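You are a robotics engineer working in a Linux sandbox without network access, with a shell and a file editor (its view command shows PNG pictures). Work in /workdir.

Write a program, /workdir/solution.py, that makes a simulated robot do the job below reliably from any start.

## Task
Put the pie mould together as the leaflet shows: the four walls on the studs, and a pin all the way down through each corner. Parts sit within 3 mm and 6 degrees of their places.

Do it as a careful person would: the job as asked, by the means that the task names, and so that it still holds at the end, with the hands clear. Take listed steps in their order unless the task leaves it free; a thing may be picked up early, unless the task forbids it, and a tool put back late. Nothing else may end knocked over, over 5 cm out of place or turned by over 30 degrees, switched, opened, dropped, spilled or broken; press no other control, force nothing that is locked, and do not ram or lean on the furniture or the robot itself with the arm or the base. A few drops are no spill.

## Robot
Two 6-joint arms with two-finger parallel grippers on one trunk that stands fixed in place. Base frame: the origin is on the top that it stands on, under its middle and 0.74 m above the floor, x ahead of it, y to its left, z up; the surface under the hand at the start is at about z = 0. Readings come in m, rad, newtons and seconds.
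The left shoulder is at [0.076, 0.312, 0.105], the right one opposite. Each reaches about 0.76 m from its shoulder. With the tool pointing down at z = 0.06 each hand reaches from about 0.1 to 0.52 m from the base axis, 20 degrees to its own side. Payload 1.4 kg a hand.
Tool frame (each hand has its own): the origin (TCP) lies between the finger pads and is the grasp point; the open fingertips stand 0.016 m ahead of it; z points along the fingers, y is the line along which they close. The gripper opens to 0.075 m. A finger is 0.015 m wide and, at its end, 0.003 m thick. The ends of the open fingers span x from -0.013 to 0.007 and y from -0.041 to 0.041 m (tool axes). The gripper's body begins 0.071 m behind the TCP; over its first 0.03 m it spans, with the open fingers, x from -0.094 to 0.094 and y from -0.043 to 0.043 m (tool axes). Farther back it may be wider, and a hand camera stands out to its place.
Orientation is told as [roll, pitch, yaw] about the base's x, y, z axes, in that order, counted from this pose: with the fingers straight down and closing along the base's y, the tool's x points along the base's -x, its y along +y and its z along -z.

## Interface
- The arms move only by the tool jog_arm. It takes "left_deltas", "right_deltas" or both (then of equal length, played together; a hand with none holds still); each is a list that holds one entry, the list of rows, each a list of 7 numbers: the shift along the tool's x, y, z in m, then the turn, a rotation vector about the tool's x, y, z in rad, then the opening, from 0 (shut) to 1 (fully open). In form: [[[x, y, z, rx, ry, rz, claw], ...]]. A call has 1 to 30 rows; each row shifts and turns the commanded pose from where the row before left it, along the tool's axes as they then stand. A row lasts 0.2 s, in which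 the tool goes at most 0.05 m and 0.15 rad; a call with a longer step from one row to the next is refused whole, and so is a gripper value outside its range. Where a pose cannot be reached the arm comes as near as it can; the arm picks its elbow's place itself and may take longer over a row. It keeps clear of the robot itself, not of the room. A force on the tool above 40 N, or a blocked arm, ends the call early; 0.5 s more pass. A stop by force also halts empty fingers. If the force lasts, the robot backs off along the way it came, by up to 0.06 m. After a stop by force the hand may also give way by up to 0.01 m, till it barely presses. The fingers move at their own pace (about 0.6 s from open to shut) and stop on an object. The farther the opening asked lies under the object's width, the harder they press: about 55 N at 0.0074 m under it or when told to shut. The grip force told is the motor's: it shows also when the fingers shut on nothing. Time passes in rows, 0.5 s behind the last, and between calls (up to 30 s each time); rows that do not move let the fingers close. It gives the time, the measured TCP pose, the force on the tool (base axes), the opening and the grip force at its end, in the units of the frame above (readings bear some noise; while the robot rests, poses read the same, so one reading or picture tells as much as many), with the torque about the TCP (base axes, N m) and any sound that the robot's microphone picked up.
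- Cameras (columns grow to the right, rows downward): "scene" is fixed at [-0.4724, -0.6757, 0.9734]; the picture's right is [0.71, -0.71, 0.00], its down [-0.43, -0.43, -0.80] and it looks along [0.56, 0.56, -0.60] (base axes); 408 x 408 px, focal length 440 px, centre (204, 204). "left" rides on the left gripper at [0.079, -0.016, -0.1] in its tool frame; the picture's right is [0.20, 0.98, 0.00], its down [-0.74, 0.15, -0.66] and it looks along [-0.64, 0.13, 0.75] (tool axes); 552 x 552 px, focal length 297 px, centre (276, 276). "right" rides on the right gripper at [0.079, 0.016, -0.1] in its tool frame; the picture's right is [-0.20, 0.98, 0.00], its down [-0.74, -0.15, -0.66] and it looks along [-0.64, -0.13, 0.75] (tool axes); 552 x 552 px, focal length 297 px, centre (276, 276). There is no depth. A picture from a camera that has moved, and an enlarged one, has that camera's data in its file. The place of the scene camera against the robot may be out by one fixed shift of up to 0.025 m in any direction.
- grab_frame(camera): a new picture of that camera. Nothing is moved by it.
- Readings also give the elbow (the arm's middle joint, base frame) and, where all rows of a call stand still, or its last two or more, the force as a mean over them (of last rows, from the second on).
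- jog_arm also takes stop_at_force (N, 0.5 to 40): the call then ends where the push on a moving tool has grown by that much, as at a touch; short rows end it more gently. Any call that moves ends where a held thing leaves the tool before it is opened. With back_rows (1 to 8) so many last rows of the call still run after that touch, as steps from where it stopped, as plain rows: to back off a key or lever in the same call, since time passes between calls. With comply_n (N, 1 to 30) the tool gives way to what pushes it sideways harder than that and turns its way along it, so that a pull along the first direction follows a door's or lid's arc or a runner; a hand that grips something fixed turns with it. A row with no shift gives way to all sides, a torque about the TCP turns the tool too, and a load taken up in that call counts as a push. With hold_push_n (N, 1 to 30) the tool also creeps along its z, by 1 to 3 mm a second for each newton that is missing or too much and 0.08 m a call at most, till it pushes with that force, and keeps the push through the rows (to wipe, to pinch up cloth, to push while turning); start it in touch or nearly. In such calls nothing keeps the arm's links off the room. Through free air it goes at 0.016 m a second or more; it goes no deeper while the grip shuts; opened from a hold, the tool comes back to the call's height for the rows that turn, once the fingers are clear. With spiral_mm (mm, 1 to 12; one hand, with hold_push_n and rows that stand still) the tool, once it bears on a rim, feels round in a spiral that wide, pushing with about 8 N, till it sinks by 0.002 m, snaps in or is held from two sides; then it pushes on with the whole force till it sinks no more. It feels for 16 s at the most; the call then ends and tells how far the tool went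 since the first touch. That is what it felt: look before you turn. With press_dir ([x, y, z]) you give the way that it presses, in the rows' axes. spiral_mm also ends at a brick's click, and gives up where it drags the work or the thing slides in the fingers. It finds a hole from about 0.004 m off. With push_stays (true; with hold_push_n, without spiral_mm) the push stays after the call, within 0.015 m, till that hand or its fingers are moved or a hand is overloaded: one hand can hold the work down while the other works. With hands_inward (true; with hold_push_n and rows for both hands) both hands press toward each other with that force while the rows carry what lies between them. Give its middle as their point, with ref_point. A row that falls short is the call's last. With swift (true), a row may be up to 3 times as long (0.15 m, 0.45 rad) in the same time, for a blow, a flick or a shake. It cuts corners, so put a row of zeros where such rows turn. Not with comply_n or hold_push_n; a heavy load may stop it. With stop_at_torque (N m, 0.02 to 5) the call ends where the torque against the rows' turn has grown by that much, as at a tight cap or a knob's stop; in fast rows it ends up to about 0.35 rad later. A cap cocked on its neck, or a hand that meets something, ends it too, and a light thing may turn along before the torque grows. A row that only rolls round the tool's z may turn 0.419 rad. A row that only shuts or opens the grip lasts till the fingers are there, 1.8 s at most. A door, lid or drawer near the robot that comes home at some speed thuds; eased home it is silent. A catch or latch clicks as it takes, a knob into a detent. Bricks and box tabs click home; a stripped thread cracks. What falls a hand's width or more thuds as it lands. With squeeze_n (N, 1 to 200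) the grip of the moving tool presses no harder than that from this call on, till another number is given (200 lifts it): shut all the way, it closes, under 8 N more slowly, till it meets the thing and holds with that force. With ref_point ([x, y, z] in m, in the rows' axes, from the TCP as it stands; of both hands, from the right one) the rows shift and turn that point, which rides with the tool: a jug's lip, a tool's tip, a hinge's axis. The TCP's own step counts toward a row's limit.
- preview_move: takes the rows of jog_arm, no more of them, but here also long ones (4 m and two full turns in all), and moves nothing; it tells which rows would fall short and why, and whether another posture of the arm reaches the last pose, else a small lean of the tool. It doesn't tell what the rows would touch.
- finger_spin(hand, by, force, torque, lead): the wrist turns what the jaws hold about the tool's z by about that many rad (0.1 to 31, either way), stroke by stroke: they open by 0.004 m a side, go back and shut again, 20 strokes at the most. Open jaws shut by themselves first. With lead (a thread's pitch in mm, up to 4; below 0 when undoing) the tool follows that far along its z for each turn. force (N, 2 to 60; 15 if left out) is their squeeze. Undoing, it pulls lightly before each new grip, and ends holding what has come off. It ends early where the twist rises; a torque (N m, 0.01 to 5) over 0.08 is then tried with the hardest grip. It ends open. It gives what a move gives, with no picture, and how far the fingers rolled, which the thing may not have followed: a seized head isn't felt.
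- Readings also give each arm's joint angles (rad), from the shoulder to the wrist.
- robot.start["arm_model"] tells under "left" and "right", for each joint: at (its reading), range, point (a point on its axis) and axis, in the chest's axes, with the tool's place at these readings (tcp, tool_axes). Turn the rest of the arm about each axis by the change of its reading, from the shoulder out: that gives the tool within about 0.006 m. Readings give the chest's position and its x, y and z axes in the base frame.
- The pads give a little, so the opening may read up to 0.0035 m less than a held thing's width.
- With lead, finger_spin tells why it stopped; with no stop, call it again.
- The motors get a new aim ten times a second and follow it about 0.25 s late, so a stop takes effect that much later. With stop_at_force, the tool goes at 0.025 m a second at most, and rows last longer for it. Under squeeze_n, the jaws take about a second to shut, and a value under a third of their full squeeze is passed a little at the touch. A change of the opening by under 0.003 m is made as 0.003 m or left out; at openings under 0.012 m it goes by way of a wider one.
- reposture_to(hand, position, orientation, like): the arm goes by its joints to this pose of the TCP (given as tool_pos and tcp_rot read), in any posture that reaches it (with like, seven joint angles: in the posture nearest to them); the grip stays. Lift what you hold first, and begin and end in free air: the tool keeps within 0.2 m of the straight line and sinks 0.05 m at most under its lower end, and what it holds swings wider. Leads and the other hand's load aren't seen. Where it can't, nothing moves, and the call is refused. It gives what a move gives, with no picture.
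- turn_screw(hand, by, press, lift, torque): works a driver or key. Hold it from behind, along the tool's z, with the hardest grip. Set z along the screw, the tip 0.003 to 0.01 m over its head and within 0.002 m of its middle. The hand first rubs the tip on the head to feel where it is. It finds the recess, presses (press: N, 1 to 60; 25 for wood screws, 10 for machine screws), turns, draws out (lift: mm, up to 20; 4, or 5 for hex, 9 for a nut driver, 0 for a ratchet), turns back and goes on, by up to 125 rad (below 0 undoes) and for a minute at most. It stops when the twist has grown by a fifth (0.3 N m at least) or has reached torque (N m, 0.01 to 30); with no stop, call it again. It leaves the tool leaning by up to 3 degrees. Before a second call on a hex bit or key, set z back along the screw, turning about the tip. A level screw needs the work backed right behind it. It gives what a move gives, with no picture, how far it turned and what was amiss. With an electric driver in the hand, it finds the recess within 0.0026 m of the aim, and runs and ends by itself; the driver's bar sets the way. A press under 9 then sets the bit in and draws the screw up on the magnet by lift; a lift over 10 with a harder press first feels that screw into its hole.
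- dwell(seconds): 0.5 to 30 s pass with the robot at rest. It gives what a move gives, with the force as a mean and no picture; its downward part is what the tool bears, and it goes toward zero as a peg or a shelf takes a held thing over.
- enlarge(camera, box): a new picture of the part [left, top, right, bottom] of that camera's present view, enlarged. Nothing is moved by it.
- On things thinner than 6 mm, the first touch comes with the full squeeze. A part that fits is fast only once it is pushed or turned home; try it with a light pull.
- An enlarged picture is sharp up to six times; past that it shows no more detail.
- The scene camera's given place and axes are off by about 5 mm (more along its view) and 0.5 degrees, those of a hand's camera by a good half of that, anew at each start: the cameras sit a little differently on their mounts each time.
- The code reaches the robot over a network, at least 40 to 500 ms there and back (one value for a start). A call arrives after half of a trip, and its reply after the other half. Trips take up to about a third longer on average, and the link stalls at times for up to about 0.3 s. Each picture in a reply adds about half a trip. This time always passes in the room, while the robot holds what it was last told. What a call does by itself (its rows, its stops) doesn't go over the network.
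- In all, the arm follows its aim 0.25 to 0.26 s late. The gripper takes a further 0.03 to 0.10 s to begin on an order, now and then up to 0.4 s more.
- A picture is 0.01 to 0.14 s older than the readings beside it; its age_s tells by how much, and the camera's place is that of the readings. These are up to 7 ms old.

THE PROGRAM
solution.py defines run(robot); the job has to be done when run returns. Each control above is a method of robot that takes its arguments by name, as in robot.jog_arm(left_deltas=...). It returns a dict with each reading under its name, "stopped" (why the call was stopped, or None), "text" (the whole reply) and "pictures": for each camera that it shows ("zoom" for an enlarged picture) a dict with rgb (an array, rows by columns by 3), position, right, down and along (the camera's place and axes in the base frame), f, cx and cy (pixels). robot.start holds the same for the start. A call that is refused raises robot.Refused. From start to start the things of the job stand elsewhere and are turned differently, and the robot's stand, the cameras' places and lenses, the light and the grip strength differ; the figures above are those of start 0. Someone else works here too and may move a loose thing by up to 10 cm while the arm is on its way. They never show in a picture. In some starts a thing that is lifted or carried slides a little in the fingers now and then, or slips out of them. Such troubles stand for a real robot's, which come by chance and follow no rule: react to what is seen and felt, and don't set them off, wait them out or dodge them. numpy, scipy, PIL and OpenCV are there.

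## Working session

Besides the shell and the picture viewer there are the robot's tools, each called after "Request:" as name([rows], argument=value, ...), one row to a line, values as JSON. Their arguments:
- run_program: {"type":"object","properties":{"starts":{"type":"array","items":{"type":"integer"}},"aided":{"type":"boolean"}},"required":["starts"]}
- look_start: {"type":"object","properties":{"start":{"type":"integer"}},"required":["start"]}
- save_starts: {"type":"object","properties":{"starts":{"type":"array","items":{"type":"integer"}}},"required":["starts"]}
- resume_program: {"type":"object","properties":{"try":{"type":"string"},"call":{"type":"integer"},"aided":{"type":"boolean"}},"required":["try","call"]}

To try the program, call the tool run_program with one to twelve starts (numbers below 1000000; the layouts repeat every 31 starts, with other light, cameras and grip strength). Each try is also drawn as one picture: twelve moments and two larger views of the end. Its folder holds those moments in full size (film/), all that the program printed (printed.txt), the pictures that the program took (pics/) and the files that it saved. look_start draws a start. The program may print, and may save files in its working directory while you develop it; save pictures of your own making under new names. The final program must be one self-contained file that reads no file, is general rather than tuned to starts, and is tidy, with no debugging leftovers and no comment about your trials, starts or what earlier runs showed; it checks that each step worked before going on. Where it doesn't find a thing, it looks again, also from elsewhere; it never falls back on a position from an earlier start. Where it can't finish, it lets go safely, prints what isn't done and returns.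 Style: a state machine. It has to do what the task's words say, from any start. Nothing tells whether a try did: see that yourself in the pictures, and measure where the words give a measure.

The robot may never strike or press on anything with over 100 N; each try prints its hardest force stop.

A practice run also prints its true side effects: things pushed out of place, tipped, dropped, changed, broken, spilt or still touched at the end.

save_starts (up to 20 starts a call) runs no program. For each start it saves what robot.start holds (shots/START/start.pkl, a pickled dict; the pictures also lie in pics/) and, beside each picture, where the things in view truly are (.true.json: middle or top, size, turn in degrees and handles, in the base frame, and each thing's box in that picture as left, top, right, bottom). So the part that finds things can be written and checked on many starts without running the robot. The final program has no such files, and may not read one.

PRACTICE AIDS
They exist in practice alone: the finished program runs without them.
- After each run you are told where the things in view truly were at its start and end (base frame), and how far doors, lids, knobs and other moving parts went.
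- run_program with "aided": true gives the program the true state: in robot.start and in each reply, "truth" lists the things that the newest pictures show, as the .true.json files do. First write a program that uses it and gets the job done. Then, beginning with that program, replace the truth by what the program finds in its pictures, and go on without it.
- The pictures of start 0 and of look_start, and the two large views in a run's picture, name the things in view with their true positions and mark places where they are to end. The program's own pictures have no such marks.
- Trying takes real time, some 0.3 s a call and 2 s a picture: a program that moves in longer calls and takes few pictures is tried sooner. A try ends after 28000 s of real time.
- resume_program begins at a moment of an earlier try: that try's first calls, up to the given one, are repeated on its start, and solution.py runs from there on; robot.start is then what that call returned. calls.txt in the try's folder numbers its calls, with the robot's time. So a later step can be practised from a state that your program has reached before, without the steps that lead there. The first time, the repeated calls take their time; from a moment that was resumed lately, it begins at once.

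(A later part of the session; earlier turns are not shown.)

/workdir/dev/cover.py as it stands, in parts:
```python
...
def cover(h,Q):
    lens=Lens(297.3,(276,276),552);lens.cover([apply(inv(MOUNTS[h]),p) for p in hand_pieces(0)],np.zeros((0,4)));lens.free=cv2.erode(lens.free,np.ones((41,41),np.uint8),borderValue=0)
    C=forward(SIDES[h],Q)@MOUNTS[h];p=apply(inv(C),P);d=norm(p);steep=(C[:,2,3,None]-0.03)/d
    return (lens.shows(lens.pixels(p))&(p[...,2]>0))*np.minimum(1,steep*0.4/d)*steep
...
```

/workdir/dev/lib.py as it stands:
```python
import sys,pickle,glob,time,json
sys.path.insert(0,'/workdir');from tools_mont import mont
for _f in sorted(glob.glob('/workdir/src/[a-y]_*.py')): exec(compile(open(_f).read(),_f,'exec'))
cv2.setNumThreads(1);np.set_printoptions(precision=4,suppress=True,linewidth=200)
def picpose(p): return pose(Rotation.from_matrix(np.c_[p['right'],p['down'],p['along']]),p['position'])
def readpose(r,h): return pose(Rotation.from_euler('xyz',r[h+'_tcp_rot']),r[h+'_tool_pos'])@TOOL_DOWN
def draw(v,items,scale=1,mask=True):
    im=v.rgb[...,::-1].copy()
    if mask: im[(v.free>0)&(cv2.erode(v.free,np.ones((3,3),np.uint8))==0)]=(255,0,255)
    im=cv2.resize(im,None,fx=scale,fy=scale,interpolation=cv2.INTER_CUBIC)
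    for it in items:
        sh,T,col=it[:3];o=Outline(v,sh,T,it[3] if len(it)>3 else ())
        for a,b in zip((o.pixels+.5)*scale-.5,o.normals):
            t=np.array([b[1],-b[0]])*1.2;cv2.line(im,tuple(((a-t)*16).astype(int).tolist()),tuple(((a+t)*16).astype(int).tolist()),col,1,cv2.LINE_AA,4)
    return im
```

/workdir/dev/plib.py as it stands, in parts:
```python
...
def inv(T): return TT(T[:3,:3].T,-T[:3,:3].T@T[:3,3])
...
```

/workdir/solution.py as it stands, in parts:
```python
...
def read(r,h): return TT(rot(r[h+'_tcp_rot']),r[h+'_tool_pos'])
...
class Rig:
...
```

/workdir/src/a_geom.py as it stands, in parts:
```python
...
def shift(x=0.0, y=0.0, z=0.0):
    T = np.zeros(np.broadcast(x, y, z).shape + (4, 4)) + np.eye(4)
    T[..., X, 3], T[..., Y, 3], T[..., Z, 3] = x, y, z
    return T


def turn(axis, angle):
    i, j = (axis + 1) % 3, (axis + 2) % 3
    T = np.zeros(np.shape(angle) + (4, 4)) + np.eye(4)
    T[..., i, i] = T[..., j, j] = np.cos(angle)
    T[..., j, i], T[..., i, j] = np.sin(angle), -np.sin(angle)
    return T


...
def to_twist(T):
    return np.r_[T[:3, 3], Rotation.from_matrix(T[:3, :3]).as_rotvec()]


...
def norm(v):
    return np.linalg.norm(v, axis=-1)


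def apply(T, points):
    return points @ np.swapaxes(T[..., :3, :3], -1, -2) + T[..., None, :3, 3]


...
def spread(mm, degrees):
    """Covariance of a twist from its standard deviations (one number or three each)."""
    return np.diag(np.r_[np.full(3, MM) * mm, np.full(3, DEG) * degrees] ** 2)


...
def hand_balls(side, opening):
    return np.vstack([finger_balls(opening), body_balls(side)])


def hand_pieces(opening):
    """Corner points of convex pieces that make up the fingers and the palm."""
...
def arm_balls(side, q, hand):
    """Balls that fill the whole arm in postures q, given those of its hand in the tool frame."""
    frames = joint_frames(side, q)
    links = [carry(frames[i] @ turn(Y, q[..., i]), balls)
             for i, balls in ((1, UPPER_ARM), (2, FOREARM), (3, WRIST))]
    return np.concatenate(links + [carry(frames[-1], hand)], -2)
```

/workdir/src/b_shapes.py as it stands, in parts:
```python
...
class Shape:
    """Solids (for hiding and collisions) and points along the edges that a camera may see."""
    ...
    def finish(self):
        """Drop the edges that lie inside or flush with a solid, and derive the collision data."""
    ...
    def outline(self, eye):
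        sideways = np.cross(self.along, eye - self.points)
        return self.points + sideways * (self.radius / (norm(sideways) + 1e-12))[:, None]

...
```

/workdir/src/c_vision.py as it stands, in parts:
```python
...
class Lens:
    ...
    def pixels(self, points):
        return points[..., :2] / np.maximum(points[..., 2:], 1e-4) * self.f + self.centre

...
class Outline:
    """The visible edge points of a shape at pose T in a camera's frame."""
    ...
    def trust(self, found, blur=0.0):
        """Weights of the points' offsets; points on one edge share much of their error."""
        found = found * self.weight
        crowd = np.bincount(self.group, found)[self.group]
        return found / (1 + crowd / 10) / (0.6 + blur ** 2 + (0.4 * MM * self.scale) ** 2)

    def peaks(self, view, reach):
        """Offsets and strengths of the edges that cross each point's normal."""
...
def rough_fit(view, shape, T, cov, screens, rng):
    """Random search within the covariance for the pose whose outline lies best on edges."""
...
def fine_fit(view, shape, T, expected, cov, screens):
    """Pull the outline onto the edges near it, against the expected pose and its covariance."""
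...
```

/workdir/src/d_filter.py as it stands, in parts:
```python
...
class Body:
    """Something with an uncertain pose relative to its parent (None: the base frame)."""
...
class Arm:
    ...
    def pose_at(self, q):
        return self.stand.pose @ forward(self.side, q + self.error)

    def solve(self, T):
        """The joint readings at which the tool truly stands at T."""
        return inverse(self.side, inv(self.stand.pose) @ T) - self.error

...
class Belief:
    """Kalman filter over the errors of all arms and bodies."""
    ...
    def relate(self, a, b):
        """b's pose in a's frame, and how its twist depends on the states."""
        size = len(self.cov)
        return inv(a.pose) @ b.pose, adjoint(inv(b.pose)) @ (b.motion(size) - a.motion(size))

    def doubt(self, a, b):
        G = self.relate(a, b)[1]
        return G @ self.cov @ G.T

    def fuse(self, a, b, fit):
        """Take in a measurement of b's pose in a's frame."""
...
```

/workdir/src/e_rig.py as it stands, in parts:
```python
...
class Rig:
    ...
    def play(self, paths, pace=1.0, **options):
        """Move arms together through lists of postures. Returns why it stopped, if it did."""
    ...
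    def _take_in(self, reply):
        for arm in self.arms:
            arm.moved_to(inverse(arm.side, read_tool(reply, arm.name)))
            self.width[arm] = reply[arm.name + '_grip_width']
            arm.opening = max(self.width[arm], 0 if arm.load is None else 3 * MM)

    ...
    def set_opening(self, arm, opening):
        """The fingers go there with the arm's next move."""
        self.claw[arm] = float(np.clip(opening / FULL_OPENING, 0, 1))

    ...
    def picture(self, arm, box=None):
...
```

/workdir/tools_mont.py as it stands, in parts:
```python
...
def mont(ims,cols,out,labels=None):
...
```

```bash
cd /workdir; cat > dev/rec.py <<'EOF'

import pickle
class Recorder:
    def __init__(s,robot): s.r=robot;s.start=robot.start;s.Refused=robot.Refused;s.log=[('start',{},robot.start)]
    def __getattr__(s,name):
        def call(**kw):
            r=getattr(s.r,name)(**kw);s.log.append((name,kw,r));return r
        return call
    def save(s): pickle.dump(s.log,open('rec.pkl','wb'))
EOF
cat > dev/p6.py <<'EOF'
SURVEY = np.array([(-0.8, -0.25, 1.75, 1.45, 0.0, 0.0), (-0.03, -0.22, 1.63, 1.4, 0.76, -1.82), (0.79, -0.56, 2.08, 1.47, 0.76, -1.83),
                   (0.95, -0.2, 1.76, 1.49, 0.61, -1.37), (0.01, -0.29, 1.7, 1.48, -0.69, 1.58),
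                   (-0.31, -0.06, 1.67, 1.46, -0.69, 1.86), (-0.92, -0.36, 1.52, 1.47, -0.32, 1.81)])
def run(robot):
    robot=Recorder(robot);rig=Rig(robot,Belief())
    try:
        rig.play({a:[a.q-[0,0.3,0,0,0,0]] for a in rig.arms})
        for a in rig.arms:rig.set_opening(a,0.)
        for q in SURVEY:
            rig.play({a:[q*[a.side,1,1,1,a.side,a.side]] for a in rig.arms},squeeze_n=10)
            for a in rig.arms:
                q0=a.q;rig.picture(a)
    finally: robot.save()
EOF
cat src/[a-e]_*.py dev/rec.py dev/p6.py > solution.py; python -c "
exec(open('solution.py').read())
for a,b in zip(SURVEY,SURVEY[1:]):
    Q=np.linspace(a,b,20);B=arm_balls(1,Q,hand_balls(1,0))[:,7:];print((B[...,2]-B[...,3]).min().round(3),(B[...,0]+B[...,3]).max().round(3),(B[...,1]-B[...,3]).min().round(3))
"
```

```text
0.178 0.387 0.059
0.207 0.387 0.133
0.207 0.315 0.176
0.18 0.367 0.237
0.22 0.414 0.161
0.22 0.414 0.079
```

Request:
run_program(starts=[0,1,2,3,4,5,6,7,8,9,10,11], aided=true)

```text
start 0: the program ran to its end; ended at 33 s after 22 calls; force stops 0; side effects: none; picture: runs/009_start0/film.png
truly, at the start (base frame, m): mould floor middle [0.341, 0.041, 0.009], turned 22.0 degrees; long mould wall middle [0.326, 0.567, 0.004], turned 174.0 degrees; short mould wall middle [0.206, 0.209, 0.031], turned -106.0 degrees; mould pin middle [0.27, 0.411, 0.051], turned -90.0 degrees; mould pin middle [0.23, 0.461, 0.051], turned -90.0 degrees; long mould wall middle [0.456, -0.311, 0.043], turned -98.0 degrees; short mould wall middle [0.303, -0.285, 0.043], turned 92.0 degrees; mould pin middle [0.384, -0.296, 0.051], turned -85.0 degrees; mould pin middle [0.349, -0.35, 0.051], turned -85.0 degrees; dark mould parts board middle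 [0.421, -0.259, 0.021], turned -85.0 degrees; pale mould parts board middle [0.31, 0.375, 0.021], turned -90.0 degrees; mould leaflet middle [0.663, 0.376, 0.133], turned -95.0 degrees; gift box leaflet middle [0.034, 0.4, -0.179], turned -90.0 degrees
truly, at the end (base frame, m): mould floor middle [0.341, 0.041, 0.009], turned 22.0 degrees; long mould wall middle [0.326, 0.567, 0.004], turned 174.0 degrees; short mould wall middle [0.206, 0.209, 0.031], turned -106.0 degrees; mould pin middle [0.27, 0.411, 0.051], turned -90.0 degrees; mould pin middle [0.23, 0.461, 0.051], turned -90.0 degrees; long mould wall middle [0.456, -0.311, 0.043], turned -98.0 degrees; short mould wall middle [0.303, -0.285, 0.043], turned 92.0 degrees; mould pin middle [0.384, -0.296, 0.051], turned -85.0 degrees; mould pin middle [0.349, -0.35, 0.051], turned -85.0 degrees; dark mould parts board middle [0.421, -0.259, 0.021], turned -85.0 degrees; pale mould parts board middle [0.31, 0.375, 0.021], turned -90.0 degrees

start 1: the program ran to its end; ended at 26 s after 22 calls; force stops 0; side effects: none; picture: runs/009_start1/film.png
truly, at the start (base frame, m): mould floor middle [0.264, 0.038, 0.009], turned -135.0 degrees; long mould wall middle [0.376, 0.323, 0.043], turned -89.0 degrees; short mould wall middle [0.441, 0.303, 0.043], turned 60.0 degrees; long mould wall middle [0.449, -0.221, 0.043], turned 176.0 degrees; short mould wall middle [0.457, -0.371, 0.043], turned 36.0 degrees; mould pin middle [0.289, -0.312, 0.051], turned -107.0 degrees; mould pin middle [0.237, -0.349, 0.051], turned -107.0 degrees; dark mould parts board middle [0.337, -0.291, 0.021], turned -106.0 degrees; pale mould parts board middle [0.326, 0.322, 0.021], turned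 -89.0 degrees; mould leaflet middle [0.646, 0.298, 0.133], turned -94.0 degrees; press leaflet middle [0.135, -0.369, -0.179], turned 180.0 degrees
truly, at the end (base frame, m): mould floor middle [0.264, 0.038, 0.009], turned -135.0 degrees; long mould wall middle [0.376, 0.323, 0.043], turned -89.0 degrees; short mould wall middle [0.441, 0.303, 0.043], turned 60.0 degrees; mould pin middle [0.285, 0.357, 0.051], turned -89.0 degrees; mould pin middle [0.244, 0.406, 0.051], turned -89.0 degrees; long mould wall middle [0.449, -0.221, 0.043], turned 176.0 degrees; short mould wall middle [0.457, -0.371, 0.043], turned 36.0 degrees; mould pin middle [0.289, -0.312, 0.051], turned -107.0 degrees; mould pin middle [0.237, -0.349, 0.051], turned -107.0 degrees; dark mould parts board middle [0.337, -0.291, 0.021], turned -106.0 degrees; pale mould parts board middle [0.326, 0.322, 0.021], turned -89.0 degrees

start 2: the program ran to its end; ended at 26 s after 22 calls; force stops 0; side effects: none; picture: runs/009_start2/film.png
truly, at the start (base frame, m): mould floor middle [0.323, 0.038, 0.009], turned 163.0 degrees; long mould wall middle [0.398, 0.336, 0.043], turned -90.0 degrees; short mould wall middle [0.428, 0.173, 0.031], turned 176.0 degrees; mould pin middle [0.27, 0.361, 0.051], turned -90.0 degrees; mould pin middle [0.23, 0.411, 0.051], turned -90.0 degrees; long mould wall middle [0.218, -0.255, 0.043], turned 98.0 degrees; short mould wall middle [0.402, -0.09, 0.007], turned -156.0 degrees; dark mould parts board middle [0.316, -0.298, 0.021], turned -75.0 degrees; pale mould parts board middle [0.31, 0.325, 0.021], turned -90.0 degrees; mould leaflet middle [0.609, 0.341, 0.133], turned -92.0 degrees; press leaflet middle [0.135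, -0.369, -0.179], turned 180.0 degrees
truly, at the end (base frame, m): mould floor middle [0.323, 0.038, 0.009], turned 163.0 degrees; long mould wall middle [0.398, 0.336, 0.043], turned -90.0 degrees; short mould wall middle [0.428, 0.173, 0.031], turned 176.0 degrees; mould pin middle [0.27, 0.361, 0.051], turned -90.0 degrees; mould pin middle [0.23, 0.411, 0.051], turned -90.0 degrees; long mould wall middle [0.218, -0.255, 0.043], turned 98.0 degrees; short mould wall middle [0.402, -0.09, 0.007], turned -156.0 degrees; mould pin middle [0.286, -0.341, 0.051], turned -75.0 degrees; mould pin middle [0.26, -0.4, 0.051], turned -75.0 degrees; pale mould parts board middle [0.31, 0.325, 0.021], turned -90.0 degrees; dark mould parts board middle [0.316, -0.298, 0.021], turned -75.0 degrees; mould leaflet middle [0.609, 0.341, 0.133], turned -92.0 degrees

start 3: the program ran to its end; ended at 37 s after 22 calls; force stops 0; side effects: none; picture: runs/009_start3/film.png
truly, at the start (base frame, m): mould floor middle [0.398, -0.053, 0.009], turned 4.0 degrees; long mould wall middle [0.426, 0.281, 0.043], turned 72.0 degrees; short mould wall middle [0.304, 0.16, 0.043], turned -118.0 degrees; mould pin middle [0.278, 0.314, 0.051], turned -92.0 degrees; mould pin middle [0.24, 0.366, 0.051], turned -92.0 degrees; long mould wall middle [0.419, -0.332, 0.043], turned -75.0 degrees; short mould wall middle [0.456, -0.205, 0.043], turned 103.0 degrees; mould pin middle [0.34, -0.387, 0.051], turned -75.0 degrees; dark mould parts board middle [0.37, -0.344, 0.021], turned -75.0 degrees; pale mould parts board middle [0.316, 0.277, 0.021], turned -92.0 degrees; mould leaflet middle [0.6, 0.318, 0.133], turned -86.0 degrees; blue gift box right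 lid wing middle [0.45, 0.22, -0.31], turned to 0.0 degrees (shut 90.0, open 0.0)
truly, at the end (base frame, m): mould floor middle [0.398, -0.053, 0.009], turned 4.0 degrees; long mould wall middle [0.426, 0.281, 0.043], turned 72.0 degrees; short mould wall middle [0.304, 0.16, 0.043], turned -118.0 degrees; mould pin middle [0.278, 0.314, 0.051], turned -92.0 degrees; mould pin middle [0.24, 0.366, 0.051], turned -92.0 degrees; long mould wall middle [0.419, -0.332, 0.043], turned -75.0 degrees; short mould wall middle [0.456, -0.205, 0.043], turned 103.0 degrees; mould pin middle [0.34, -0.387, 0.051], turned -75.0 degrees; mould pin middle [0.314, -0.446, 0.051], turned -75.0 degrees; pale mould parts board middle [0.316, 0.277, 0.021], turned -92.0 degrees; dark mould parts board middle [0.37, -0.344, 0.021], turned -75.0 degrees; mould leaflet middle [0.6, 0.318, 0.133], turned -86.0 degrees
truly, parts that move: blue gift box right lid wing turns from 90 (shut) to 0 (open) degrees: 0 at the start, 0 to 0 on the way, 0 at the end

start 4: the program ran to its end; ended at 30 s after 22 calls; force stops 0; side effects: none; picture: runs/009_start4/film.png
truly, at the start (base frame, m): mould floor middle [0.23, -0.025, 0.009], turned 132.0 degrees; long mould wall middle [0.34, 0.276, 0.043], turned -90.0 degrees; short mould wall middle [0.423, 0.081, 0.031], turned -79.0 degrees; long mould wall middle [0.45, -0.265, 0.043], turned 159.0 degrees; short mould wall middle [0.18, -0.459, 0.01], turned 108.0 degrees; mould pin middle [0.332, -0.392, 0.051], turned -90.0 degrees; mould pin middle [0.292, -0.441, 0.051], turned -90.0 degrees; dark mould parts board middle [0.372, -0.358, 0.021], turned -90.0 degrees; pale mould parts board middle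 [0.29, 0.275, 0.021], turned -90.0 degrees; mould leaflet middle [0.591, 0.279, 0.133], turned -89.0 degrees
truly, at the end (base frame, m): mould floor middle [0.23, -0.025, 0.009], turned 132.0 degrees; long mould wall middle [0.34, 0.276, 0.043], turned -90.0 degrees; short mould wall middle [0.423, 0.081, 0.031], turned -79.0 degrees; mould pin middle [0.25, 0.312, 0.051], turned -90.0 degrees; mould pin middle [0.209, 0.362, 0.051], turned -90.0 degrees; long mould wall middle [0.45, -0.265, 0.043], turned 159.0 degrees; short mould wall middle [0.18, -0.459, 0.01], turned 108.0 degrees; mould pin middle [0.332, -0.392, 0.051], turned -90.0 degrees; mould pin middle [0.292, -0.441, 0.051], turned -90.0 degrees; pale mould parts board middle [0.29, 0.275, 0.021], turned -90.0 degrees; mould leaflet middle [0.591, 0.279, 0.133], turned -89.0 degrees; dark mould parts board middle [0.372, -0.358, 0.021], turned -90.0 degrees

start 5: the program ran to its end; ended at 26 s after 22 calls; force stops 0; side effects: none; picture: runs/009_start5/film.png
truly, at the start (base frame, m): mould floor middle [0.31, 0.041, 0.009], turned 47.0 degrees; long mould wall middle [0.362, 0.327, 0.043], turned -91.0 degrees; short mould wall middle [0.217, 0.24, 0.043], turned -170.0 degrees; mould pin middle [0.272, 0.365, 0.051], turned -91.0 degrees; mould pin middle [0.233, 0.416, 0.051], turned -91.0 degrees; long mould wall middle [0.502, -0.319, 0.017], turned -116.0 degrees; short mould wall middle [0.195, -0.162, 0.043], turned -34.0 degrees; pale mould parts board middle [0.312, 0.328, 0.021], turned -91.0 degrees; dark mould parts board middle [0.318, -0.27, 0.021], turned -94.0 degrees; mould leaflet middle [0.597, 0.347, 0.133], turned -93.0 degrees
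truly, at the end (base frame, m): mould floor middle [0.31, 0.041, 0.009], turned 47.0 degrees; long mould wall middle [0.362, 0.327, 0.043], turned -91.0 degrees; short mould wall middle [0.217, 0.24, 0.043], turned -170.0 degrees; mould pin middle [0.272, 0.365, 0.051], turned -91.0 degrees; mould pin middle [0.233, 0.416, 0.051], turned -91.0 degrees; long mould wall middle [0.502, -0.319, 0.017], turned -116.0 degrees; short mould wall middle [0.195, -0.162, 0.043], turned -34.0 degrees; mould pin middle [0.276, -0.301, 0.051], turned -94.0 degrees; mould pin middle [0.232, -0.348, 0.051], turned -94.0 degrees; dark mould parts board middle [0.318, -0.27, 0.021], turned -94.0 degrees; pale mould parts board middle [0.312, 0.328, 0.021], turned -91.0 degrees; mould leaflet middle [0.597, 0.347, 0.133], turned -93.0 degrees

start 6: the program ran to its end; ended at 28 s after 22 calls; force stops 0; side effects: none; picture: runs/009_start6/film.png
truly, at the start (base frame, m): mould floor middle [0.323, 0.16, 0.009], turned -1.0 degrees; long mould wall middle [0.287, 0.649, 0.04], turned 89.0 degrees; short mould wall middle [0.233, 0.429, 0.043], turned 137.0 degrees; mould pin middle [0.284, 0.511, 0.051], turned -92.0 degrees; mould pin middle [0.246, 0.563, 0.051], turned -92.0 degrees; long mould wall middle [0.247, -0.204, 0.043], turned 97.0 degrees; short mould wall middle [0.369, -0.193, 0.043], turned -3.0 degrees; mould pin middle [0.202, -0.157, 0.051], turned -90.0 degrees; mould pin middle [0.162, -0.207, 0.051], turned -90.0 degrees; pale mould parts board middle [0.322, 0.474, 0.021], turned -92.0 degrees; dark mould parts board middle [0.242, -0.123, 0.021], turned -90.0 degrees; mould leaflet middle [0.61, 0.482, 0.133], turned -89.0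 degrees; press leaflet middle [0.135, -0.219, -0.179], turned 180.0 degrees
truly, at the end (base frame, m): mould floor middle [0.323, 0.16, 0.009], turned -1.0 degrees; long mould wall middle [0.287, 0.649, 0.04], turned 89.0 degrees; short mould wall middle [0.233, 0.429, 0.043], turned 137.0 degrees; mould pin middle [0.284, 0.511, 0.051], turned -92.0 degrees; mould pin middle [0.246, 0.563, 0.051], turned -92.0 degrees; long mould wall middle [0.247, -0.204, 0.043], turned 97.0 degrees; short mould wall middle [0.369, -0.193, 0.043], turned -3.0 degrees; mould pin middle [0.202, -0.157, 0.051], turned -90.0 degrees; mould pin middle [0.162, -0.207, 0.051], turned -90.0 degrees; dark mould parts board middle [0.242, -0.123, 0.021], turned -90.0 degrees; pale mould parts board middle [0.322, 0.474, 0.021], turned -92.0 degrees

start 7: the program ran to its end; ended at 38 s after 22 calls; force stops 0; side effects: none; picture: runs/009_start7/film.png
truly, at the start (base frame, m): mould floor middle [0.313, 0.062, 0.009], turned -139.0 degrees; long mould wall middle [0.294, 0.495, 0.043], turned 102.0 degrees; short mould wall middle [0.266, 0.247, 0.043], turned 148.0 degrees; mould pin middle [0.256, 0.402, 0.051], turned -82.0 degrees; mould pin middle [0.209, 0.446, 0.051], turned -82.0 degrees; long mould wall middle [0.376, -0.207, 0.043], turned 85.0 degrees; short mould wall middle [0.247, -0.242, 0.043], turned 10.0 degrees; mould pin middle [0.337, -0.246, 0.051], turned -94.0 degrees; dark mould parts board middle [0.379, -0.214, 0.021], turned -94.0 degrees; pale mould parts board middle [0.3, 0.372, 0.021], turned -82.0 degrees; mould leaflet middle [0.605, 0.424, 0.133], turned -90.0 degrees; press leaflet middle [0.135, -0.319, -0.179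], turned 180.0 degrees
truly, at the end (base frame, m): mould floor middle [0.313, 0.062, 0.009], turned -139.0 degrees; long mould wall middle [0.294, 0.495, 0.043], turned 102.0 degrees; short mould wall middle [0.266, 0.247, 0.043], turned 148.0 degrees; mould pin middle [0.256, 0.402, 0.051], turned -82.0 degrees; mould pin middle [0.209, 0.446, 0.051], turned -82.0 degrees; long mould wall middle [0.376, -0.207, 0.043], turned 85.0 degrees; short mould wall middle [0.247, -0.242, 0.043], turned 10.0 degrees; mould pin middle [0.337, -0.246, 0.051], turned -94.0 degrees; mould pin middle [0.294, -0.293, 0.051], turned -94.0 degrees; dark mould parts board middle [0.379, -0.214, 0.021], turned -94.0 degrees; pale mould parts board middle [0.3, 0.372, 0.021], turned -82.0 degrees

start 8: the program ran to its end; ended at 36 s after 22 calls; force stops 0; side effects: none; picture: runs/009_start8/film.png
truly, at the start (base frame, m): mould floor middle [0.256, 0.079, 0.009], turned 112.0 degrees; long mould wall middle [0.357, 0.447, 0.043], turned -107.0 degrees; short mould wall middle [0.4, 0.166, 0.031], turned 80.0 degrees; mould pin middle [0.278, 0.405, 0.051], turned -88.0 degrees; mould pin middle [0.236, 0.453, 0.051], turned -88.0 degrees; long mould wall middle [0.372, -0.337, 0.043], turned -164.0 degrees; short mould wall middle [0.207, -0.119, 0.043], turned -79.0 degrees; mould pin middle [0.296, -0.249, 0.051], turned -95.0 degrees; mould pin middle [0.252, -0.295, 0.051], turned -95.0 degrees; dark mould parts board middle [0.339, -0.218, 0.021], turned -95.0 degrees; pale mould parts board middle [0.319, 0.37, 0.021], turned -88.0 degrees; mould leaflet middle [0.631, 0.403, 0.133], turned -84.0 degrees
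truly, at the end (base frame, m): mould floor middle [0.256, 0.079, 0.009], turned 112.0 degrees; long mould wall middle [0.357, 0.447, 0.043], turned -107.0 degrees; short mould wall middle [0.4, 0.166, 0.031], turned 80.0 degrees; mould pin middle [0.278, 0.405, 0.051], turned -88.0 degrees; mould pin middle [0.236, 0.453, 0.051], turned -88.0 degrees; long mould wall middle [0.372, -0.337, 0.043], turned -164.0 degrees; short mould wall middle [0.207, -0.119, 0.043], turned -79.0 degrees; mould pin middle [0.296, -0.249, 0.051], turned -95.0 degrees; mould pin middle [0.252, -0.295, 0.051], turned -95.0 degrees; dark mould parts board middle [0.339, -0.218, 0.021], turned -95.0 degrees; pale mould parts board middle [0.319, 0.37, 0.021], turned -88.0 degrees

start 9: the program ran to its end; ended at 29 s after 22 calls; force stops 0; side effects: none; picture: runs/009_start9/film.png
truly, at the start (base frame, m): mould floor middle [0.341, 0.126, 0.009], turned 10.0 degrees; long mould wall middle [0.355, 0.395, 0.043], turned 81.0 degrees; short mould wall middle [0.312, 0.203, 0.014], turned 172.0 degrees; mould pin middle [0.276, 0.414, 0.051], turned -93.0 degrees; mould pin middle [0.238, 0.466, 0.051], turned -93.0 degrees; long mould wall middle [0.197, -0.143, 0.043], turned -137.0 degrees; short mould wall middle [0.35, -0.122, 0.022], turned -168.0 degrees; dark mould parts board middle [0.322, -0.249, 0.021], turned -79.0 degrees; pale mould parts board middle [0.313, 0.375, 0.021], turned -93.0 degrees; mould leaflet middle [0.647, 0.387, 0.133], turned -94.0 degrees
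truly, at the end (base frame, m): mould floor middle [0.341, 0.126, 0.009], turned 10.0 degrees; long mould wall middle [0.355, 0.395, 0.043], turned 81.0 degrees; short mould wall middle [0.312, 0.203, 0.014], turned 172.0 degrees; mould pin middle [0.276, 0.414, 0.051], turned -93.0 degrees; mould pin middle [0.238, 0.466, 0.051], turned -93.0 degrees; long mould wall middle [0.197, -0.143, 0.043], turned -137.0 degrees; short mould wall middle [0.35, -0.122, 0.022], turned -168.0 degrees; mould pin middle [0.289, -0.29, 0.051], turned -79.0 degrees; mould pin middle [0.26, -0.347, 0.051], turned -79.0 degrees; dark mould parts board middle [0.322, -0.249, 0.021], turned -79.0 degrees; pale mould parts board middle [0.313, 0.375, 0.021], turned -93.0 degrees

start 10: the program ran to its end; ended at 24 s after 22 calls; force stops 0; side effects: none; picture: runs/009_start10/film.png
truly, at the start (base frame, m): mould floor middle [0.362, -0.016, 0.009], turned -2.0 degrees; long mould wall middle [0.237, 0.425, 0.038], turned -163.0 degrees; short mould wall middle [0.22, 0.138, 0.043], turned -13.0 degrees; long mould wall middle [0.158, -0.219, 0.01], turned 89.0 degrees; short mould wall middle [0.334, -0.235, 0.043], turned 120.0 degrees; mould pin middle [0.319, -0.378, 0.051], turned -83.0 degrees; mould pin middle [0.285, -0.432, 0.051], turned -83.0 degrees; dark mould parts board middle [0.354, -0.339, 0.021], turned -83.0 degrees; pale mould parts board middle [0.308, 0.265, 0.021], turned -89.0 degrees; mould leaflet middle [0.595, 0.28, 0.133], turned -92.0 degrees
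truly, at the end (base frame, m): mould floor middle [0.362, -0.016, 0.009], turned -2.0 degrees; long mould wall middle [0.237, 0.425, 0.038], turned -163.0 degrees; short mould wall middle [0.22, 0.138, 0.043], turned -13.0 degrees; mould pin middle [0.267, 0.3, 0.051], turned -89.0 degrees; mould pin middle [0.225, 0.349, 0.051], turned -89.0 degrees; long mould wall middle [0.158, -0.219, 0.01], turned 89.0 degrees; short mould wall middle [0.334, -0.235, 0.043], turned 120.0 degrees; mould pin middle [0.319, -0.378, 0.051], turned -83.0 degrees; mould pin middle [0.285, -0.432, 0.051], turned -83.0 degrees; pale mould parts board middle [0.308, 0.265, 0.021], turned -89.0 degrees; dark mould parts board middle [0.354, -0.339, 0.021], turned -83.0 degrees; mould leaflet middle [0.595, 0.28, 0.133], turned -92.0 degrees

start 11: the program ran to its end; ended at 29 s after 22 calls; force stops 0; side effects: none; picture: runs/009_start11/film.png
truly, at the start (base frame, m): mould floor middle [0.344, -0.045, 0.009], turned 160.0 degrees; long mould wall middle [0.417, 0.329, 0.043], turned 90.0 degrees; short mould wall middle [0.243, 0.253, 0.043], turned -172.0 degrees; mould pin middle [0.269, 0.303, 0.051], turned -92.0 degrees; mould pin middle [0.231, 0.355, 0.051], turned -92.0 degrees; long mould wall middle [0.361, -0.367, 0.043], turned -113.0 degrees; short mould wall middle [0.252, -0.24, 0.043], turned -17.0 degrees; pale mould parts board middle [0.308, 0.265, 0.021], turned -92.0 degrees; dark mould parts board middle [0.315, -0.347, 0.021], turned -113.0 degrees; mould leaflet middle [0.626, 0.266, 0.133], turned -85.0 degrees
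truly, at the end (base frame, m): mould floor middle [0.344, -0.045, 0.009], turned 160.0 degrees; long mould wall middle [0.417, 0.329, 0.043], turned 90.0 degrees; short mould wall middle [0.243, 0.253, 0.043], turned -172.0 degrees; mould pin middle [0.269, 0.303, 0.051], turned -92.0 degrees; mould pin middle [0.231, 0.355, 0.051], turned -92.0 degrees; long mould wall middle [0.361, -0.367, 0.043], turned -113.0 degrees; short mould wall middle [0.252, -0.24, 0.043], turned -17.0 degrees; mould pin middle [0.265, -0.363, 0.051], turned -113.0 degrees; mould pin middle [0.208, -0.393, 0.051], turned -113.0 degrees; pale mould parts board middle [0.308, 0.265, 0.021], turned -92.0 degrees; dark mould parts board middle [0.315, -0.347, 0.021], turned -113.0 degrees; mould leaflet middle [0.626, 0.266, 0.133], turned -85.0 degrees
```

```bash
cd /workdir; cat >> dev/lib.py <<'EOF'
class Replay:
    class Refused(Exception):pass
    def __init__(s,path): s.log=pickle.load(open(path,'rb'));s.start=s.log[0][2];s.i=1
    def __getattr__(s,name):
        def call(**kw):
            n,k,r=s.log[s.i];assert n==name,(n,name,s.i);s.i+=1;return r
        return call
def truths(log):
    out=[]
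    for n,k,r in log:
        for t in r.get('truth') or []:
            if 'mould' in t['name'] and not any(u['name']==t['name'] and norm(np.array(u['centre'])-t['centre'])<.02 for u in out):out.append(t)
    return out
EOF
python - <<'EOF'
exec(open('/workdir/dev/lib.py').read())
R=Replay('runs/009_start10/rec.pkl');P=[list(r['pictures'].values())[0]['rgb'][:440,:,::-1] for n,k,r in R.log if n=='grab_frame']
mont([cv2.resize(p,None,fx=.8,fy=.8,interpolation=cv2.INTER_AREA) for p in P[2:]],4,'tmp/a.png')
EOF
```

```text
(no output)
```

View /workdir/tmp/a.png

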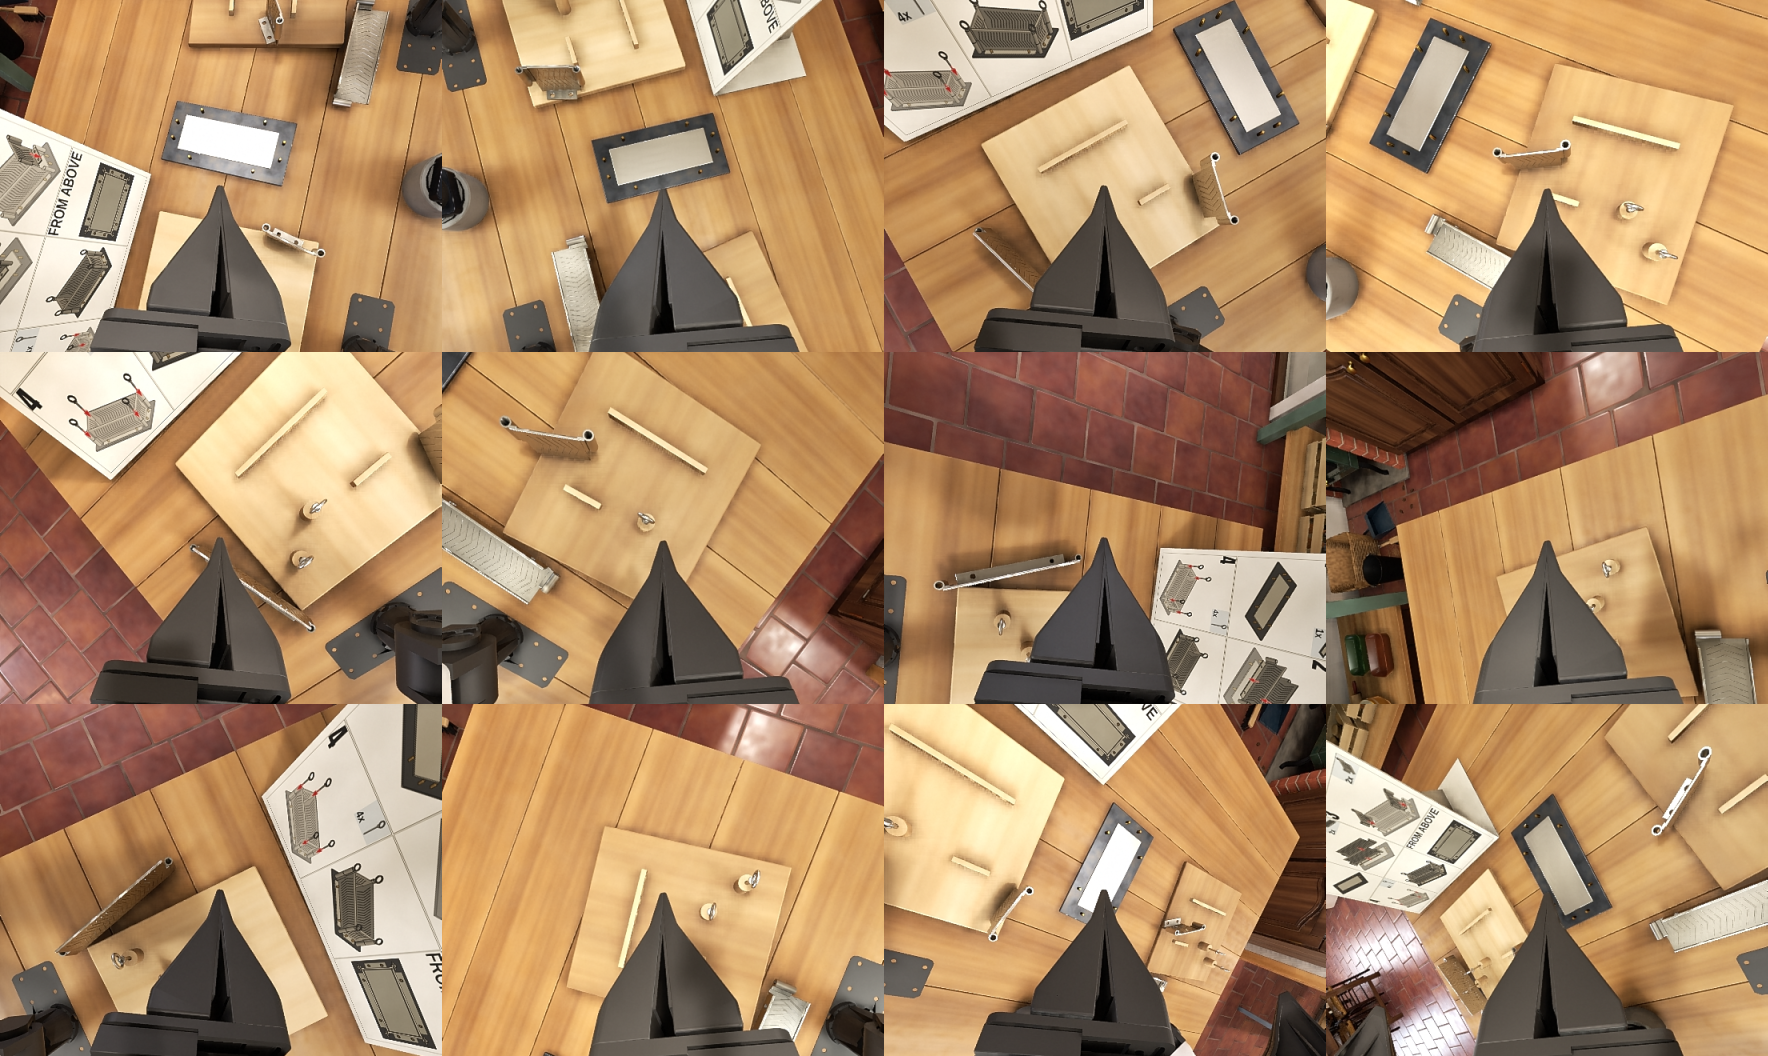

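```bash
cd /workdir; cat > dev/bundle.py <<'EOF'
def bundle(fn,p,free,obs,its=6,prior=1.0,pose_cov=None,verbose=True):
    """obs: [view,T(cam),screens]; each view has its own pose"""
    p=dict(p);pose_cov=spread(3,2) if pose_cov is None else pose_cov
    for it in range(its):
        sh=fn(p);Hs=np.eye(len(free))/prior**2;bs=np.zeros(len(free));qs=[];dS=[]
        for k in free:
            s2=fn(dict(p,**{k:p[k]+1e-3}));dS.append(s2 if len(s2.points)==len(sh.points) else sh)
        for o in obs:
            v,T=o[:2];sc=o[2] if len(o)>2 else ();f=fine_fit(v,sh,T,T,pose_cov,sc);o[1]=T=f.pose;qs.append(f.quality);L=Outline(v,sh,T,sc)
            if len(L.weight)<8:continue
            blur=max(2.0-0.3*it,0.9)*max(1,0.3e-3*np.median(L.scale));off,st,cl=L.peaks(v,int(3*blur+1));m=st*np.exp(-.5*(off/blur)**2);t=m.sum(1)+1e-9;w=L.trust(cl[:,0]*t/(t+.15));y=(m*off).sum(1)/t
            eye=inv(T)[:3,3];u=v.pixels(apply(T,sh.outline(eye)));k=np.array([np.argmin(norm(u-x)) for x in L.pixels])
            B=np.array([((v.pixels(apply(T,s2.outline(eye)[k]))-L.pixels)*L.normals).sum(1)/1e-3 for s2 in dS]).T;A=L.pull
            AA=(A.T*w)@A+np.linalg.inv(pose_cov);AB=(A.T*w)@B;G=np.linalg.solve(AA,AB);Hs+=(B.T*w)@B-AB.T@G;bs+=(B.T*w)@y-G.T@((A.T*w)@y)
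        d=np.linalg.solve(Hs,bs)
        for k,x in zip(free,d):p[k]+=x*1.3
        if verbose and it in(0,its-1):print('q %.3f'%np.mean(qs),{k:round(float(p[k]),2) for k in free})
    if verbose:print('sd',np.sqrt(np.diag(np.linalg.inv(Hs))).round(2))
    return p
EOF
cat > dev/t6.py <<'EOF'
exec(open('/workdir/dev/lib.py').read());exec(open('dev/bundle.py').read())
def board(p,side):
    s=Shape(8);s.box((-p['a'],p['a']),(-p['b'],p['b']),(0,12))
    s.box((p['x1']-p['w'],p['x1']+p['w']),(side*(p['y1']-p['l1']),side*(p['y1']+p['l1'])),(12,p['h']))
    s.box((p['x2']-p['w'],p['x2']+p['w']),(side*(p['y2']-p['l2']),side*(p['y2']+p['l2'])),(12,p['h']))
    for x,y in((p['px'],p['py']),(p['qx'],p['qy'])):s.rod((x,y*side,0),Z,(12,p['pt']),p['pr'])
    return s.finish()
BP=dict(a=145,b=130,x1=69,y1=0,l1=76,w=4,h=20,x2=-52,y2=-55,l2=26,px=-40,py=35,qx=-80,qy=85,pt=42,pr=10)
def leaf(p):
    s=Shape(12);s.box((0,3),(-p['w'],p['w']),(0,p['L']));return s.finish()
rng=np.random.default_rng(0);obs={1:[],-1:[]};tips={1:[],-1:[]};keep={}
for s in range(12):
    R=Replay(f'runs/009_start{s}/rec.pkl');B=Belief();rig=Rig(R,B);tr={t['name']:t for t in truths(R.log)};t=tr['mould floor']
    F=Body(B,None,shift(*t['centre'][:2])@turn(Z,t['yaw']*DEG),spread((.3,.3,.3),(.05,.05,.3)),FLOOR);V=[];dq=[]
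    while R.i<len(R.log):
        if R.log[R.i][0]=='jog_arm':rig._take_in(R.jog_arm());continue
        a=rig.arms[R.log[R.i][1]['camera']=='right'];p0=a.pose;v=rig.picture(a);dq.append(to_twist(inv(p0)@a.pose));v.cover([apply(inv(a.camera.local),p) for p in hand_pieces(0)],np.zeros((0,4)));V.append((a,a.q,v))
        T=B.relate(a.camera,F)[0];cov=B.doubt(a.camera,F)
        if len(Outline(v,FLOOR,T).weight)<100:continue
        f=fine_fit(v,FLOOR,rough_fit(v,FLOOR,T,cov,(),rng),T,cov,())
        if f.quality>.5:B.fuse(a.camera,F,f)
    if s<2:print(np.mean(dq,0)*1000,np.std(dq,0)*1000)
    for a in rig.arms:a.wander*=0
    keep[s]=[(a.pose_at(q)@a.camera.local,v.rgb,v.free) for a,q,v in V]
    for side,name in((1,'pale mould parts board'),(-1,'dark mould parts board')):
        t=tr[name];Tb=shift(*t['centre'][:2])@turn(Z,t['yaw']*DEG+np.pi/2);sh=board(BP,side)
        for a,q,v in V:
            T=inv(a.pose_at(q)@a.camera.local)@Tb
            if a.side==side and len(Outline(v,sh,T).weight)>170 and s<6:obs[side].append([v,rough_fit(v,sh,T,spread(4,.7),(),rng)])
    for a in rig.arms:
        g=np.median([v.rgb[220:265,255:300,0] for b,q,v in V if b is a],0);tips[a.side].append(g)
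pickle.dump(keep,open('tmp/t6.pkl','wb'))
for side in(1,-1):print(len(obs[side]));p=bundle(lambda p:board(p,side),BP,[k for k in BP if k!='a'],obs[side],8,2.)
mont([draw(v,[(board(p,-1),T,(0,255,0))]) for v,T in obs[-1][:2]]+[np.vstack([np.hstack([cv2.cvtColor(cv2.resize(g.astype(np.uint8),None,fx=2,fy=2,interpolation=0),cv2.COLOR_GRAY2BGR) for g in tips[k][i:i+6]]) for k in(1,-1) for i in(0,6)])],3,'tmp/a.png')
EOF
python dev/t6.py
```

```text
[-0.0407  0.0916 -0.3642  0.5547 -0.0382 -0.3023] [0.5747 0.4273 0.3244 1.2335 0.799  1.3345]
[-0.069  -0.0019 -0.1233  1.1543 -0.3575 -1.0697] [0.6228 0.5709 0.2911 2.1796 2.3465 2.6649]
16
q 0.639 {'b': 130.39, 'x1': 67.64, 'y1': 0.21, 'l1': 75.4, 'w': 3.72, 'h': 23.71, 'x2': -51.25, 'y2': -54.78, 'l2': 26.43, 'px': -39.77, 'py': 35.0, 'qx': -79.6, 'qy': 84.89, 'pt': 44.27, 'pr': 10.13}
q 0.678 {'b': 130.03, 'x1': 67.15, 'y1': -0.18, 'l1': 74.88, 'w': 2.91, 'h': 24.75, 'x2': -50.22, 'y2': -55.27, 'l2': 25.77, 'px': -39.11, 'py': 34.74, 'qx': -79.57, 'qy': 85.37, 'pt': 42.77, 'pr': 11.09}
sd [0.11 0.16 0.23 0.21 0.06 0.35 0.17 0.25 0.21 0.21 0.21 0.25 0.22 0.56 0.07]
21
q 0.551 {'b': 130.07, 'x1': 67.26, 'y1': -0.28, 'l1': 75.71, 'w': 4.06, 'h': 22.34, 'x2': -51.56, 'y2': -55.23, 'l2': 26.18, 'px': -40.21, 'py': 35.17, 'qx': -80.24, 'qy': 85.07, 'pt': 42.56, 'pr': 10.41}
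q 0.702 {'b': 129.93, 'x1': 65.81, 'y1': 0.0, 'l1': 75.42, 'w': 4.1, 'h': 23.81, 'x2': -50.12, 'y2': -55.42, 'l2': 26.1, 'px': -39.75, 'py': 35.42, 'qx': -79.99, 'qy': 85.77, 'pt': 42.06, 'pr': 11.37}
sd [0.1  0.14 0.19 0.17 0.05 0.21 0.14 0.19 0.15 0.17 0.16 0.17 0.19 0.38 0.05]
```

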